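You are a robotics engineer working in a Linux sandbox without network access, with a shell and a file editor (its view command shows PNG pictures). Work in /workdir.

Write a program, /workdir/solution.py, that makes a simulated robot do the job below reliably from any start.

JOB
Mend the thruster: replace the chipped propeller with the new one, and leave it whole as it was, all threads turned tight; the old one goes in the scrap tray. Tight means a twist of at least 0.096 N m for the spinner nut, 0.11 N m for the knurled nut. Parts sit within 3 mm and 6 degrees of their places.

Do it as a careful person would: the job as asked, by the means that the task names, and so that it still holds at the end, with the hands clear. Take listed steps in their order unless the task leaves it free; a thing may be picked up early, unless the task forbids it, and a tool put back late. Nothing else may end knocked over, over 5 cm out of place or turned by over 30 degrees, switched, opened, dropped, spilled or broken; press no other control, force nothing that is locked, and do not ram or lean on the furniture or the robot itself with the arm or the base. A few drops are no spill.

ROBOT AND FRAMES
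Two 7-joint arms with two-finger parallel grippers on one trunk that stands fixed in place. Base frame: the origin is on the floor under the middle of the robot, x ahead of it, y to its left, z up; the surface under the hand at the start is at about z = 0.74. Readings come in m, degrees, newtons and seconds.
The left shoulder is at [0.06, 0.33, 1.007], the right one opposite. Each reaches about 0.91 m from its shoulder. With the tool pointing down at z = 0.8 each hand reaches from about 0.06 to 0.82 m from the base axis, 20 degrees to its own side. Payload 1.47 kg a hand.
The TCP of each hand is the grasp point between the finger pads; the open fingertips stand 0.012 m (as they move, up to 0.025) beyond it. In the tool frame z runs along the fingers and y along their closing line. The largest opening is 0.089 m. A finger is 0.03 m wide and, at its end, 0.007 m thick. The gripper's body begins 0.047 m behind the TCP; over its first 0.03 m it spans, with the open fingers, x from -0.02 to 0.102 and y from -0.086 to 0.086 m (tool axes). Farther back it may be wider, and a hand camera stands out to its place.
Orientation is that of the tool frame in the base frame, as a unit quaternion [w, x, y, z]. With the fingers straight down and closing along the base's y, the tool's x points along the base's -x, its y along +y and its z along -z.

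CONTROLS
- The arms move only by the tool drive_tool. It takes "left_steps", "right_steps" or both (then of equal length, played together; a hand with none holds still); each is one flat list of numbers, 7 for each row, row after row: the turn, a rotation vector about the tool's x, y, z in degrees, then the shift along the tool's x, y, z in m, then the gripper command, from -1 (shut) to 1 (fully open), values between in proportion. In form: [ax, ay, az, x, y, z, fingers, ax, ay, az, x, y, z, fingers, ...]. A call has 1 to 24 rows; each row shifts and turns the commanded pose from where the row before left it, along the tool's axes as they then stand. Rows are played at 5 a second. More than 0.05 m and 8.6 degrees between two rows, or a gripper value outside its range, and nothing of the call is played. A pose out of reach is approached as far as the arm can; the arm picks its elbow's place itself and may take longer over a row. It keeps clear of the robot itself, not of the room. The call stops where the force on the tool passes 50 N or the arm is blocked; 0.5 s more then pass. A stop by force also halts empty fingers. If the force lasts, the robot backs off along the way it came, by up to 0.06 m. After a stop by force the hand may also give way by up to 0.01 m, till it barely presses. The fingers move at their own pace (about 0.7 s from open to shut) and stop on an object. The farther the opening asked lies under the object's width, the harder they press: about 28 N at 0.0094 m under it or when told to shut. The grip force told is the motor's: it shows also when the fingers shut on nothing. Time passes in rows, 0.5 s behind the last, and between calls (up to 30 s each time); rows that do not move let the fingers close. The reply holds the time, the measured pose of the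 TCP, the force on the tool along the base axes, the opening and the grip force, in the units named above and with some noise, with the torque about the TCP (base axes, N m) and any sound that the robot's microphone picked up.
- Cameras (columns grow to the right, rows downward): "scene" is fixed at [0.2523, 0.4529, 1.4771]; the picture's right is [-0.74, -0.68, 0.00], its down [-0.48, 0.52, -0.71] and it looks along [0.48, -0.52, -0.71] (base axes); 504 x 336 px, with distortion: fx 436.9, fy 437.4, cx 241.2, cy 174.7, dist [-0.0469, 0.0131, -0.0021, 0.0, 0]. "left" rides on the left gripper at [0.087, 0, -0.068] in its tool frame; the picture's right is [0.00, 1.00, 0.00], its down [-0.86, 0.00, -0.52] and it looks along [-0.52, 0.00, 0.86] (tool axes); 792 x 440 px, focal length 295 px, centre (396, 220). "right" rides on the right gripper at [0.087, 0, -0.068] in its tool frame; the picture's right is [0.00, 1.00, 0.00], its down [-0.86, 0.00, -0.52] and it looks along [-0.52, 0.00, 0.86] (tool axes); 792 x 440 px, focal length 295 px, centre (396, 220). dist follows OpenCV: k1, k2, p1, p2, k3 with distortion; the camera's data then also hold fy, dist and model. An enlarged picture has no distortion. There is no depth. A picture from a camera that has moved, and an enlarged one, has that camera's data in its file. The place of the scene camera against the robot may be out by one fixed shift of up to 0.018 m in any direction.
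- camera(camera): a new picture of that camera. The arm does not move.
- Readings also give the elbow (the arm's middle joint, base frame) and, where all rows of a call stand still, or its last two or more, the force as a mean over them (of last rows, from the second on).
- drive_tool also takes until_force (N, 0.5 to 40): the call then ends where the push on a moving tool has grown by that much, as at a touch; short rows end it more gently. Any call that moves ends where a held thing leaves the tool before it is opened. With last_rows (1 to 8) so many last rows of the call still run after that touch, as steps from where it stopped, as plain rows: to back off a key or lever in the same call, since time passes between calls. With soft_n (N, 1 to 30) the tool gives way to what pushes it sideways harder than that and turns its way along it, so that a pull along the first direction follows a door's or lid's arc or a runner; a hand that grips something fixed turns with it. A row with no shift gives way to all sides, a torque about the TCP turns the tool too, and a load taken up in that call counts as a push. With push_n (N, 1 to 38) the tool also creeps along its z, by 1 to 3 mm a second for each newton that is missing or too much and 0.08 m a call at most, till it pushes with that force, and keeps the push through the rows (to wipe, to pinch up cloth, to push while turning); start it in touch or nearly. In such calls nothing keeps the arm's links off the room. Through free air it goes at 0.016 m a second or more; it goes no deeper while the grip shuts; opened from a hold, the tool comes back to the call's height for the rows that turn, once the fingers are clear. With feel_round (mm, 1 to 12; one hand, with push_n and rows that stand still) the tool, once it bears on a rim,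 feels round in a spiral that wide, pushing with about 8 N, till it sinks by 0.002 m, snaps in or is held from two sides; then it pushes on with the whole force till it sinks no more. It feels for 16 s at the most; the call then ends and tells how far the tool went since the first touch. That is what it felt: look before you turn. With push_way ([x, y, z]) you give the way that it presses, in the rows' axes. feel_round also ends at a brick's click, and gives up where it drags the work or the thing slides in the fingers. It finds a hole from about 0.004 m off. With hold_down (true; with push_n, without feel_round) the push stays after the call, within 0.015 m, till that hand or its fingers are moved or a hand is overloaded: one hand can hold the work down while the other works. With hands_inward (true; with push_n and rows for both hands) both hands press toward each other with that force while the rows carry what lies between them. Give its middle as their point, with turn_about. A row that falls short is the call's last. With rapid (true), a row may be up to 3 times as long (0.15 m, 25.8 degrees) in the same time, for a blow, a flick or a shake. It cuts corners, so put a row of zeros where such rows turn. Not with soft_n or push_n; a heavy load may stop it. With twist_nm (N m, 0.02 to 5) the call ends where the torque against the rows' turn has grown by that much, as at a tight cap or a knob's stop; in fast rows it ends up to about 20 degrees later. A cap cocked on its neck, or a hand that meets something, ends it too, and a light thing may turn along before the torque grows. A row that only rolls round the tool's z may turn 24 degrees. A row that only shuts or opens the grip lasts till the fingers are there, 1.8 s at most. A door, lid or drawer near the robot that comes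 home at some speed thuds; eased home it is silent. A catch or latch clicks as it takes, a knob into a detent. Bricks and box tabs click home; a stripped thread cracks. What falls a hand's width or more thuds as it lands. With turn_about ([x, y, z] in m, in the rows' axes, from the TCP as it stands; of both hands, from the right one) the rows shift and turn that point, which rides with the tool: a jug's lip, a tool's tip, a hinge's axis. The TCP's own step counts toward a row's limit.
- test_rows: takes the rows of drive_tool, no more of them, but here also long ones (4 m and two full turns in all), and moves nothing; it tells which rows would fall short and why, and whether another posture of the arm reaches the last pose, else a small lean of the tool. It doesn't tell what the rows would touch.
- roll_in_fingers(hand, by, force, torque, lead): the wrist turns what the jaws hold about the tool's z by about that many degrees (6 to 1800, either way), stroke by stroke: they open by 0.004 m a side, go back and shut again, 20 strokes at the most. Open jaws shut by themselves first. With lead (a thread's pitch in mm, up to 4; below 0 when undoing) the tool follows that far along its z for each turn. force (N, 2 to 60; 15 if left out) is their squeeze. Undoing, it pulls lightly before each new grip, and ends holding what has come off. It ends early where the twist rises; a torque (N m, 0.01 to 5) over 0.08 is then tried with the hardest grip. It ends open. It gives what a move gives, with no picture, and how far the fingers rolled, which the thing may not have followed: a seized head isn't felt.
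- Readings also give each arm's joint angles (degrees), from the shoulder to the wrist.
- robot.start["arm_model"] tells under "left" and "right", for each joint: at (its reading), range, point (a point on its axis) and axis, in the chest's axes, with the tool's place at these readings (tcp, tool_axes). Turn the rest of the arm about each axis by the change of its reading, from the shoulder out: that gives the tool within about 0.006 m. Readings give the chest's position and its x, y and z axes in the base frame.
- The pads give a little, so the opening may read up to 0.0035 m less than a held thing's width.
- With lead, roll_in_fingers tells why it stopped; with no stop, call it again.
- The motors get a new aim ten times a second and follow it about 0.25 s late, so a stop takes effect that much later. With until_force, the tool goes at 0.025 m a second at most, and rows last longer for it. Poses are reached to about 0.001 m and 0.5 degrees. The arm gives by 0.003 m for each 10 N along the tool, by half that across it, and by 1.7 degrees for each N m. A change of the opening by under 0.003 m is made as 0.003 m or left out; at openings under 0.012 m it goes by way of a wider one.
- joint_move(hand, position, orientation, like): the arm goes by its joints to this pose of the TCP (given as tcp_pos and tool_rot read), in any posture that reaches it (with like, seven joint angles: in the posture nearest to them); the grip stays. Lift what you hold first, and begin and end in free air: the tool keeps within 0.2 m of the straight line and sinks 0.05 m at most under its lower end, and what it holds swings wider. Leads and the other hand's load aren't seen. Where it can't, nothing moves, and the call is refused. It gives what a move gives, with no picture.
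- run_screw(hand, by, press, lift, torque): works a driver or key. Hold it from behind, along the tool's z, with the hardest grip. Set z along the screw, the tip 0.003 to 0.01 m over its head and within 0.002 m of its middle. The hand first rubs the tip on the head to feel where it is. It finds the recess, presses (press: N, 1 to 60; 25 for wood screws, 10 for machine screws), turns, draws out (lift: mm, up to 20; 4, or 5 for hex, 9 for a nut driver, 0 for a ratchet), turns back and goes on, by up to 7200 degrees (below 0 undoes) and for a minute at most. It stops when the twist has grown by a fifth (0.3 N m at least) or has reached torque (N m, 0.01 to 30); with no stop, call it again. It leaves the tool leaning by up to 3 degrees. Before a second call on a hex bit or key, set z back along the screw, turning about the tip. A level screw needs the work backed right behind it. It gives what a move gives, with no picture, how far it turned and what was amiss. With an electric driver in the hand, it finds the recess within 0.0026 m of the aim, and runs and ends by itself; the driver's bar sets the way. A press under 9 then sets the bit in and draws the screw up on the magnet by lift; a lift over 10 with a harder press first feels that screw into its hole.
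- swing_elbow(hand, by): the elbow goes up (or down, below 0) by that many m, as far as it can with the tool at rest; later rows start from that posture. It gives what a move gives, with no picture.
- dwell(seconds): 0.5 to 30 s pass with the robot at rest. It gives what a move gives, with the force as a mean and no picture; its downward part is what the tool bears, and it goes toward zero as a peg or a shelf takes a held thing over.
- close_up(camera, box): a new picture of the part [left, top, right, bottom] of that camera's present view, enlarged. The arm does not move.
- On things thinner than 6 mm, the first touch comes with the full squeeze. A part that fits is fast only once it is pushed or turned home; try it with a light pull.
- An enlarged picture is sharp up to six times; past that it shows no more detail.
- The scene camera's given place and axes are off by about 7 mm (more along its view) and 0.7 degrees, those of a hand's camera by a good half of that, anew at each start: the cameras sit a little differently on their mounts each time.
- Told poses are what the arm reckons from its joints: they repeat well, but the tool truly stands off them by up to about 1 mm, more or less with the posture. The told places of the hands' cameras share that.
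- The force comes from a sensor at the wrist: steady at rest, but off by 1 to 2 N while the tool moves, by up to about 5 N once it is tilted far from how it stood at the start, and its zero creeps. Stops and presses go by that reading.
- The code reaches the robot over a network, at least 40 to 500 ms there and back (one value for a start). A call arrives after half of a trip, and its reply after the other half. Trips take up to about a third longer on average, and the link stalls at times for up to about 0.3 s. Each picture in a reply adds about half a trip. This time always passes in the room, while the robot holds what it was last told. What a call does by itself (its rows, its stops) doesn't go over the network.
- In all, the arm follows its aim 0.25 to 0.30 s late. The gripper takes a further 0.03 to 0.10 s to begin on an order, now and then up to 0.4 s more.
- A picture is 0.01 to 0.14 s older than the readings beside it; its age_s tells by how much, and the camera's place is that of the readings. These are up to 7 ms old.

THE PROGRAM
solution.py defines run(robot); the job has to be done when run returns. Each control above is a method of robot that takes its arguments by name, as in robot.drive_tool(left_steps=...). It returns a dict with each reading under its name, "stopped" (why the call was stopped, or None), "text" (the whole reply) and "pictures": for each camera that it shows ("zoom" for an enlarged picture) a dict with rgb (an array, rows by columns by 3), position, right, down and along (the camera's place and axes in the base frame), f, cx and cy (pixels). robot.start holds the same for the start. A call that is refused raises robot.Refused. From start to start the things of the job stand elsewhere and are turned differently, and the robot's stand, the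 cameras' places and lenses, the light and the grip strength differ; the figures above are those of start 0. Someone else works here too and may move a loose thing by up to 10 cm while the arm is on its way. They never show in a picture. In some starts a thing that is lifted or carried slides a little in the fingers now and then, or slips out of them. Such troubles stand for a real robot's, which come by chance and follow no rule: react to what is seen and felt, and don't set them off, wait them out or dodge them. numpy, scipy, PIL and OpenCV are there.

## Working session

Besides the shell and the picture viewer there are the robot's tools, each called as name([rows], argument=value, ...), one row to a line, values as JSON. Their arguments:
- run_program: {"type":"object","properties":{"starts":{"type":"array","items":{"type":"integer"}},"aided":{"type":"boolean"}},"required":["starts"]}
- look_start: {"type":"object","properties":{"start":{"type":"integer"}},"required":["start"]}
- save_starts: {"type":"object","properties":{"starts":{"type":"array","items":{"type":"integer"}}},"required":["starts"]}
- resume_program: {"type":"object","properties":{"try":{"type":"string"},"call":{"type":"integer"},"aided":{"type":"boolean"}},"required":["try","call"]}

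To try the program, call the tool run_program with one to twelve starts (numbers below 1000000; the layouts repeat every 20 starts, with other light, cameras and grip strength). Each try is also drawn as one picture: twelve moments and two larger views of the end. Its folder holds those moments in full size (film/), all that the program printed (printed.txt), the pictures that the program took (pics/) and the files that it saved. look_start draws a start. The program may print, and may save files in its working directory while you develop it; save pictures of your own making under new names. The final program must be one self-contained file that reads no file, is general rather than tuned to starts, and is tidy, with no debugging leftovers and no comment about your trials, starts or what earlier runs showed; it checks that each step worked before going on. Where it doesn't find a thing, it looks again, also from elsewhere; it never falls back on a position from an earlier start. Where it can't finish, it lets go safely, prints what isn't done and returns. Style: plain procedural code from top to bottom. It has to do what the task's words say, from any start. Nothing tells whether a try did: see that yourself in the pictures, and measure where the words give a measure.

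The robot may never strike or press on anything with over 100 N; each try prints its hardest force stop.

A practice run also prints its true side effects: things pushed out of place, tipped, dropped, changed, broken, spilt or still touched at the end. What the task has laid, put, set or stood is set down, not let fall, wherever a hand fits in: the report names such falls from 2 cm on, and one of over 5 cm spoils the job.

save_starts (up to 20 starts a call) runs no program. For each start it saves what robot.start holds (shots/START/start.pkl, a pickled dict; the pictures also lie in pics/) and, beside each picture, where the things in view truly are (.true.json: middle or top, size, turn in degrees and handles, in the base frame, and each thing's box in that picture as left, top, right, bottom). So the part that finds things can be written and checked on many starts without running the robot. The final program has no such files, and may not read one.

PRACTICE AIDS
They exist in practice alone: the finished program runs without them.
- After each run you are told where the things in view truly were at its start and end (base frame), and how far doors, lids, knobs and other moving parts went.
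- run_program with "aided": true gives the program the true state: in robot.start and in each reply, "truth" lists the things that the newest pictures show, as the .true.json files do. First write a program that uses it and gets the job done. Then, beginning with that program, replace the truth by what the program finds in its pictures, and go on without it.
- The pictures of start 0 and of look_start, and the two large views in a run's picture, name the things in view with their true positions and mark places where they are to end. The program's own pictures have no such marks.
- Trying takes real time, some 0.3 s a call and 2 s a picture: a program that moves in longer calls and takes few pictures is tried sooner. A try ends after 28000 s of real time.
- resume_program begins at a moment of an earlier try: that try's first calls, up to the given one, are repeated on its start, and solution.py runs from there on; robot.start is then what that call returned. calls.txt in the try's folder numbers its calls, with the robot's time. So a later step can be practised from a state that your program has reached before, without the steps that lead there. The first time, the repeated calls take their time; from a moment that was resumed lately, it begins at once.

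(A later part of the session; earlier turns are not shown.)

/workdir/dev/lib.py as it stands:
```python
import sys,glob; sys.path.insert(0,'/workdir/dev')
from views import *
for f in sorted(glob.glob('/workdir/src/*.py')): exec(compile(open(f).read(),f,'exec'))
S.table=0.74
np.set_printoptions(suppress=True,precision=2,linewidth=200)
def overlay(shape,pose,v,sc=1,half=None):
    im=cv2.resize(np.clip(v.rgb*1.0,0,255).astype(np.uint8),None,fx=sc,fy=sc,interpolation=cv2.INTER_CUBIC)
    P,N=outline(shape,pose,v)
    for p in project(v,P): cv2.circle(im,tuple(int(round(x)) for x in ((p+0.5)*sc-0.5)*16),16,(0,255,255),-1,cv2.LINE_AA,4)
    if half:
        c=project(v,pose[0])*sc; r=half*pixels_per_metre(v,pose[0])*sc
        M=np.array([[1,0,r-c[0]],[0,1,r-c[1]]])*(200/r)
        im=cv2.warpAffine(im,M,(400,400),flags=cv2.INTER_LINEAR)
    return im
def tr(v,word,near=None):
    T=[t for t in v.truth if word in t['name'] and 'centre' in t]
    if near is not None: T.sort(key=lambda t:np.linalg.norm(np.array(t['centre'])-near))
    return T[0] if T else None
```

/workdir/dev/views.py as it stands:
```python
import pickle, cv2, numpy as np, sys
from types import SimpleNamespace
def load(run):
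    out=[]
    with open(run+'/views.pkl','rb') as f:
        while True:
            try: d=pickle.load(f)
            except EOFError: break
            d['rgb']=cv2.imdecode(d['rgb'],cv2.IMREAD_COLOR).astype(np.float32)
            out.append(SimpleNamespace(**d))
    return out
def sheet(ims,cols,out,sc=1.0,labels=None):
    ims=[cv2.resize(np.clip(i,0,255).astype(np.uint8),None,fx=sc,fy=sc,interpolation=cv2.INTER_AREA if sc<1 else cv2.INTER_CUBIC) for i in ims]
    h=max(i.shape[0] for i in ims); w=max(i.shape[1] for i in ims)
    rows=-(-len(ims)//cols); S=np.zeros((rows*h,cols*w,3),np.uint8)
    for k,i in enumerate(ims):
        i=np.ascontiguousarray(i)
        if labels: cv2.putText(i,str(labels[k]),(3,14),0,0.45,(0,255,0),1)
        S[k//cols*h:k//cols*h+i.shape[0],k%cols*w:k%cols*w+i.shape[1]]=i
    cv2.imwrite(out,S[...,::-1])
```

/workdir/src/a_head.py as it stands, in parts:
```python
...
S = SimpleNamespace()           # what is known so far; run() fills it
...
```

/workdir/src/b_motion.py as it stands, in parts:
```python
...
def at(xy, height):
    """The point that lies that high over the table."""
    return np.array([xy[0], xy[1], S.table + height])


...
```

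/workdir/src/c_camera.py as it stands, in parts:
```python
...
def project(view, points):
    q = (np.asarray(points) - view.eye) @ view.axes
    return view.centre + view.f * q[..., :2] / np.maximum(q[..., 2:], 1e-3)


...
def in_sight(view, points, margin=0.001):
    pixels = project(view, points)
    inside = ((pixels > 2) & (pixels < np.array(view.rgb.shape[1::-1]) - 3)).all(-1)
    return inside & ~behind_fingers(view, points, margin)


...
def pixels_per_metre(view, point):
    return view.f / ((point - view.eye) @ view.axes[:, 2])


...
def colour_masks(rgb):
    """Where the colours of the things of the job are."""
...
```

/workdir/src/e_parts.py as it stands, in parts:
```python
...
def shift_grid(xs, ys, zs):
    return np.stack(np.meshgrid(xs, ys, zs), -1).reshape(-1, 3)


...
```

View /tmp/a.png

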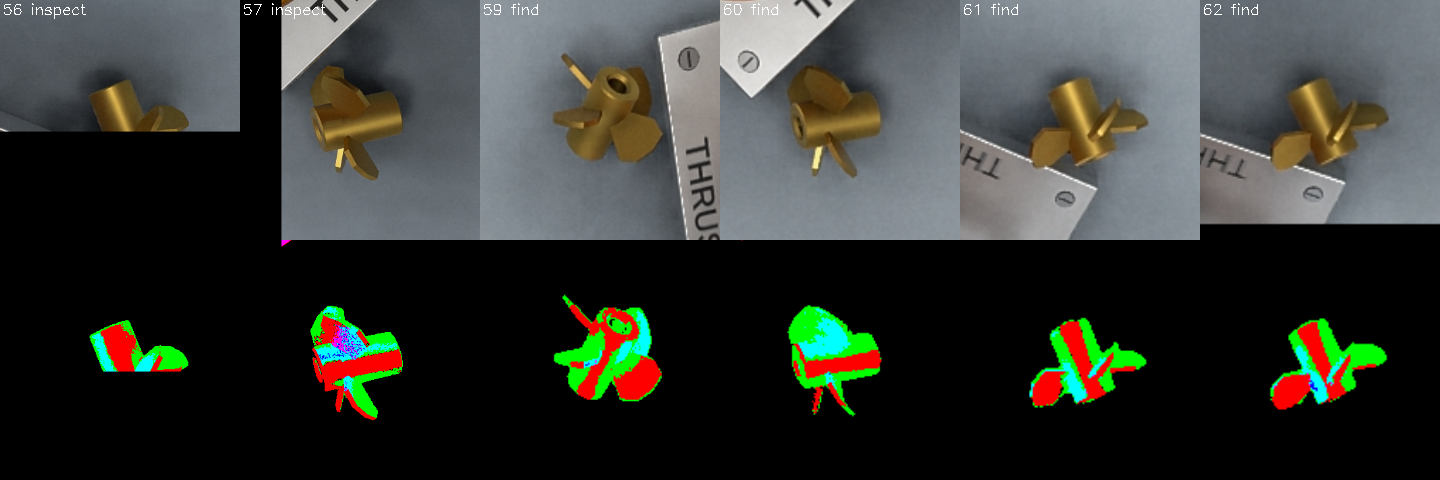

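```bash
cd /workdir && cat > /tmp/t.py <<'EOF'
exec(open('/workdir/dev/lib.py').read())
import itertools
ims=[]
for run in sorted(glob.glob('runs/009*')+glob.glob('runs/011*')+glob.glob('runs/012*')):
    V=load(run); out={}
    for v in V:
        if v.caller not in('inspect','find','look_in_hand'): continue
        for name in ('new propeller','chipped propeller'):
            t=tr(v,name)
            if not t or 'goal' in t['name']: continue
            p=np.array(t['centre'])
            if p[2]>0.78 or p[2]<0.7 or not in_sight(v,p+shift_grid([-.02,.02],[-.02,.02],[0])).all(): continue
            c=project(v,p); r=0.022*pixels_per_metre(v,p)
            a=np.zeros(v.rgb.shape[:2],np.uint8); cv2.circle(a,tuple(int(x) for x in c),int(r),1,-1)
            m=colour_masks(v.rgb); y=(m['brass']|m['olive'])&(a>0)
            if y.sum()<0.1*a.sum(): continue
            px=v.rgb[y]; usual=np.median(v.rgb[::4,::4].max(-1))
            out.setdefault((name[:3],t['tilt']>20),[]).append([np.median(px[:,0])/usual,np.percentile(px[:,0],90)/usual,np.median(px[:,1]/px[:,0]),np.median(px[:,2]/px[:,1]),y.sum()/a.sum()])
    for k,x in sorted(out.items()):
        x=np.array(x); print(run[5:],k,len(x),np.percentile(x,5,axis=0),np.percentile(x,95,axis=0))
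EOF
python3 /tmp/t.py
```

```text
bash:  3615 Killed                     python3 /tmp/t.py
```

```bash
cd /workdir && cat >> dev/views.py <<'EOF'
def each(run, keep=lambda v: True):
    with open(run+'/views.pkl','rb') as f:
        while True:
            try: v=SimpleNamespace(**pickle.load(f))
            except EOFError: break
            if keep(v):
                v.rgb=cv2.imdecode(v.rgb,cv2.IMREAD_COLOR).astype(np.float32); yield v
EOF
sed -i 's/V=load(run); out/V=each(run,lambda v:v.n%2==0 and v.n<260); out/' /tmp/t.py; python3 /tmp/t.py; df -h /workdir | tail -1; du -sh runs; free -m | head -2
```

```text
009_start0 ('chi', False) 1 [0.5  0.72 0.69 0.49 0.35] [0.5  0.72 0.69 0.49 0.35]
009_start0 ('new', False) 6 [0.95 1.09 0.74 0.39 0.48] [1.02 1.67 0.78 0.44 0.55]
009_start1 ('chi', False) 1 [0.45 0.69 0.72 0.5  0.37] [0.45 0.69 0.72 0.5  0.37]
009_start1 ('new', False) 7 [0.9  1.08 0.78 0.41 0.48] [1.13 1.71 0.8  0.45 0.54]
009_start11 ('new', False) 3 [0.8  1.23 0.77 0.43 0.5 ] [0.98 1.99 0.8  0.45 0.57]
009_start5 ('chi', False) 2 [0.45 0.59 0.7  0.53 0.33] [0.5  0.6  0.76 0.55 0.37]
009_start5 ('new', False) 5 [0.8  1.09 0.75 0.39 0.47] [1.1  1.71 0.78 0.42 0.53]
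011_start0 ('chi', False) 6 [0.47 0.61 0.64 0.38 0.24] [0.98 1.24 0.74 0.52 0.34]
011_start0 ('new', False) 4 [0.97 1.08 0.75 0.4  0.47] [1.05 1.58 0.78 0.42 0.54]
011_start13 ('new', False) 3 [0.85 1.   0.81 0.43 0.45] [0.88 1.09 0.82 0.44 0.55]
011_start15 ('chi', False) 5 [0.41 0.52 0.73 0.54 0.28] [0.44 0.65 0.78 0.57 0.37]
011_start15 ('new', False) 4 [0.81 1.1  0.76 0.43 0.52] [0.94 1.53 0.78 0.44 0.53]
011_start2 ('new', False) 2 [0.86 1.28 0.81 0.47 0.54] [1.03 1.48 0.84 0.48 0.56]
012_start13 ('new', False) 3 [0.85 0.99 0.81 0.44 0.46] [0.87 1.09 0.82 0.44 0.56]
012_start16 ('new', False) 4 [0.85 0.96 0.74 0.4  0.48] [1.03 1.7  0.8  0.44 0.53]
012_start16 ('new', True) 37 [0.68 1.02 0.63 0.39 0.53] [0.95 1.62 0.75 0.44 0.6 ]
012_start2 ('new', False) 33 [0.88 1.19 0.59 0.21 0.48] [1.37 1.72 0.78 0.44 0.8 ]
012_start7 ('new', False) 3 [0.83 1.   0.78 0.41 0.47] [0.84 1.55 0.79 0.43 0.53]
012_start7 ('new', True) 22 [0.61 0.82 0.74 0.4  0.38] [0.81 1.41 0.8  0.45 0.53]
/dev/vda        252G  3.9G   78G   5% /
2.4G	runs
               total        used        free      shared  buff/cache   available
Mem:            3984         321        2645          13        1245        3663
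```

```bash
cd /workdir && cat > /tmp/t.py <<'EOF'
exec(open('/workdir/dev/lib.py').read())
V=list(each('runs/012_start7',lambda v:v.n in(226,227,228)))
ims=[]
for v in V:
    im=v.rgb.astype(np.uint8).copy(); c=v.shaft[v.hand]
    def line(P,col):
        cv2.polylines(im,[project(v,np.array(P)).astype(np.int32)],True,col,1,cv2.LINE_AA)
    S.table=v.table
    line([at(c+[a*.04,b*.055],.008) for a,b in((1,1),(1,-1),(-1,-1),(-1,1))],(0,255,0))
    line([at(c+[.015*np.cos(a),.015*np.sin(a)],.008) for a in np.linspace(0,6.28,30)],(0,255,255))
    line([at(c+[a*.008,b*.054],.087) for a,b in((1,1),(1,-1),(-1,-1),(-1,1))],(255,255,0))
    ims.append(im)
V=list(each('runs/012_start7',lambda v:v.n in(59,60,61)))
sheet(ims+[v.rgb for v in V],2,'/tmp/a.png',0.85)
EOF
python3 /tmp/t.py
```

```text
(no output)
```

View /tmp/a.png

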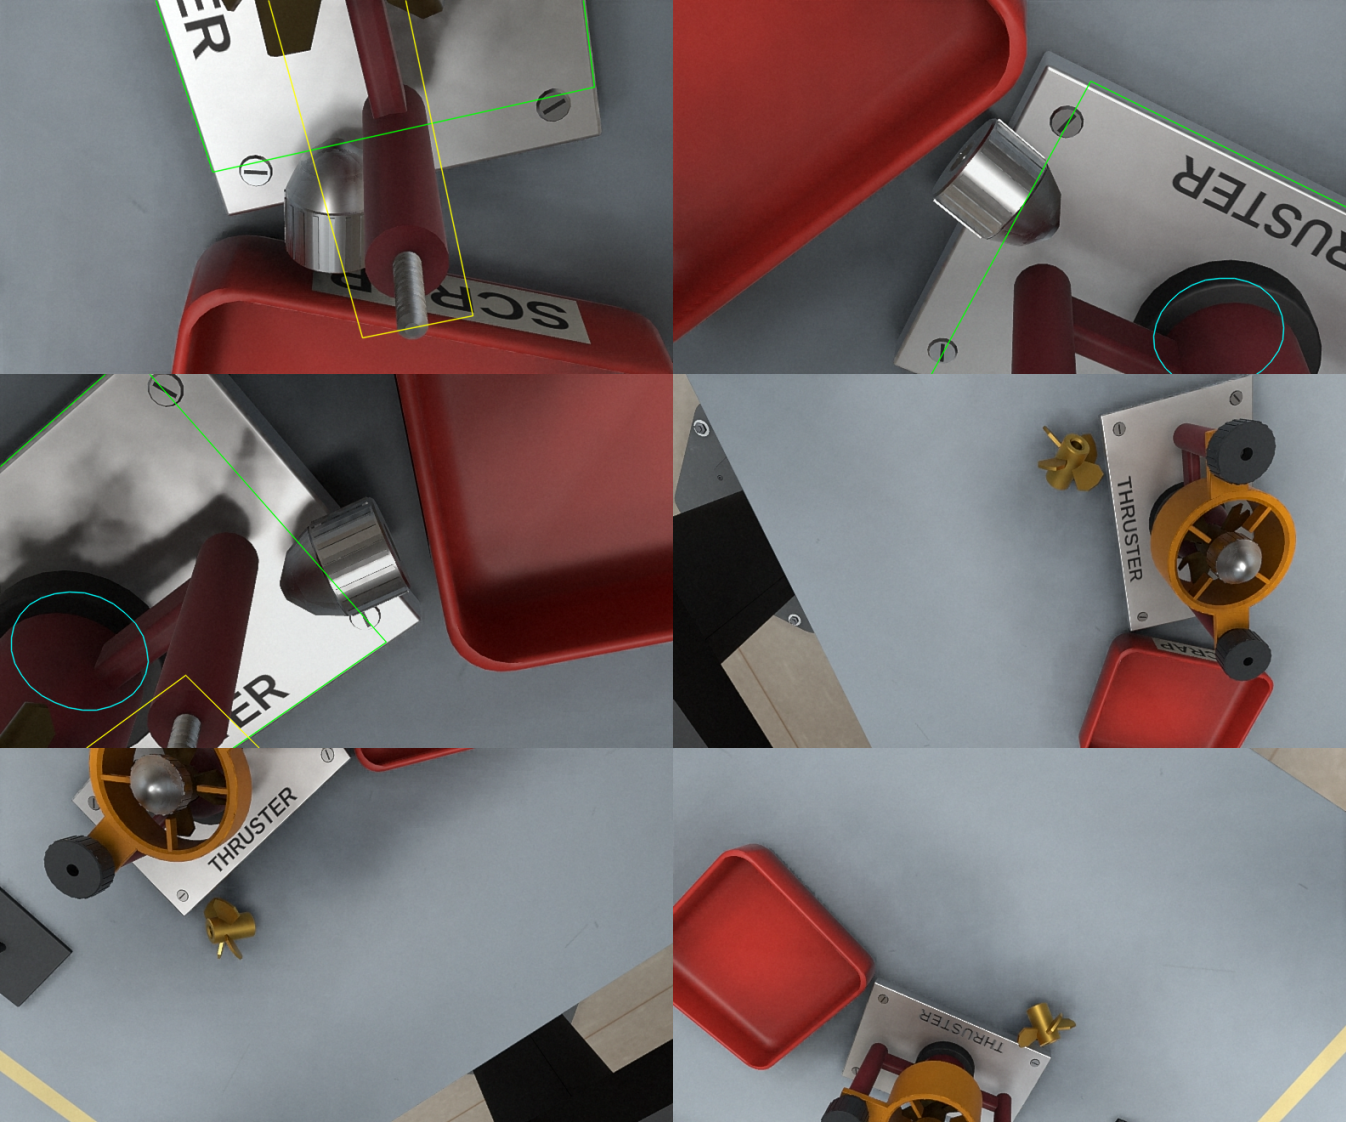

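```bash
cd /workdir && cat > /tmp/t.py <<'EOF'
exec(open('/workdir/dev/lib.py').read())
V=list(each('runs/012_start7',lambda v:v.n in(226,227,228)))
def tri(obs):
    r=least_squares(lambda p:np.concatenate([project(V[k],p)-np.array(px)/0.85 for k,px in obs]),[.53,0,.75],x_scale=.001)
    return (r.x-[*V[0].shaft[V[0].hand],V[0].table])*1000, np.abs(r.fun).max()
print(tri([(0,(229,213)),(1,(1048-673,67)),(2,(417,621-374))]))
print(tri([(0,(599,133)),(1,(896-673,362))]))
print(tri([(0,(255,171)),(1,(1066-673,122)),(2,(365,614-374))]))
EOF
python3 /tmp/t.py
```

```text
(array([-39.23, -64.08,   9.72]), np.float64(0.8079448648775269))
(array([ 39.39, -64.14,   9.39]), np.float64(0.8985580141578566))
(array([-30.91, -55.98,  10.08]), np.float64(1.0148696314062136))
```

```bash
cd /workdir && grep -m1 -B7 -A2 'stops so far: 1' runs/012_start2/log.txt | cut -c1-330; grep -m1 -B2 -A1 'stops so far: 1' runs/012_start7/log.txt | cut -c1-330
```

```text
<      free_spot -> [ 370.9 -141.4] cpu 0.0
>      set_down([ 370.9 -141.4]) t=814
      #483  817.2 drive r n9 [ 376.5 -137.9  891.9] y-148.4 l0.2 r-0.2 F [0.3, 0.0, 0.1] Mz -0.01 w 0.0204 28.4 q [-78  34 113 142 -37  59  29] 
      #484  819.2 drive r n6 [ 376.9 -137.9  892.4] y91.6 l0.0 r-0.3 F [0.2, -0.1, 0.4] Mz -0.02 w 0.0204 28.4 q [-101   19  133  144  -18   51  134] 
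      #485  821.1 drive r n5 [ 371.5 -156.9  882.9] y91.7 l-29.7 r-0.2 F [0.4, 0.4, 0.1] Mz 0.03 w 0.0204 27.6 q [-102   40  114  157  -13   35  114] 
      #486  822.7 drive r n4 [ 371.9 -156.9  812.8] y91.7 l-29.8 r-0.1 F [0.1, 0.3, 0.0] Mz 0.01 w 0.0204 27.6 q [-87  34  94 160 -12  20 106] 
      #487  825.1 drive r n8 [ 372.3 -157.3  777.8] y91.7 l-29.8 r-0.1 F [0.3, 0.1, 0.3] Mz 0.01 w 0.0204 28.5 q [-74  33  80 159 -11  13 103] 
      #488  827.0 drive r n10 [ 372.7 -158.2  769.5] y91.7 l-29.8 r-0.1 F [0.5, 0.3, 0.5] Mz 0.02 w 0.0204 28.1 q [-71  33  76 159 -11  12 102] stops so far: 1, the hardest at 50 N | STOP 6 (right hand): the force on the tool passed its limit at 50 N (the readings are from after the 
      #489  828.2 drive r n1 [ 372.5 -158.   769.5] y91.7 l-29.8 r-0.1 F [0.4, 0.2, 0.6] Mz 0.03 w 0.0324 0.1 q [-71  33  76 159 -11  11 102] stops so far: 1, the hardest at 50 N
      #490  829.9 drive r n4 [ 372.5 -173.3  795.2] y91.7 l-29.2 r-0.2 F [0.2, 0.2, 0.3] Mz 0.01 w 0.0324 0.1 q [-85  33  89 160 -12  18 103] stops so far: 1, the hardest at 50 N
      #1164 1911.1 drive l n14 [520.2 -29.4 823. ] y75.7 l-0.3 r-0.1 F [0.6, -1.5, 0.7] Mz 0.02 w 0.0325 0.2 q [ 18  34  24  98 -17  52 -55] 
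      #1166 1915.2 drive l n12 [520.1 -30.5 794.1] y75.2 l0.1 r0.4 F [0.8, -0.9, 1.1] Mz 0.03 w 0.0325 0.1 q [ 18  37  23  99 -18  49 -55] STOP 11 (left hand): the force on the tool changed by as much as was asked; the commanded pose now lies on the row's line, as far along as t
      #1167 1916.4 drive l n6 [518.6 -30.2 799.2] y74.9 l0.5 r-0.2 F [0.5, -0.8, 0.3] Mz 0.0 w 0.0325 0.0 q [ 18  36  24 100 -18  48 -56] stops so far: 1, the hardest at 50 N | STOP 4 (left hand): the force on the tool passed its limit at 50 N (the readings are from after the s
<    grasp -> False cpu 0.1
```

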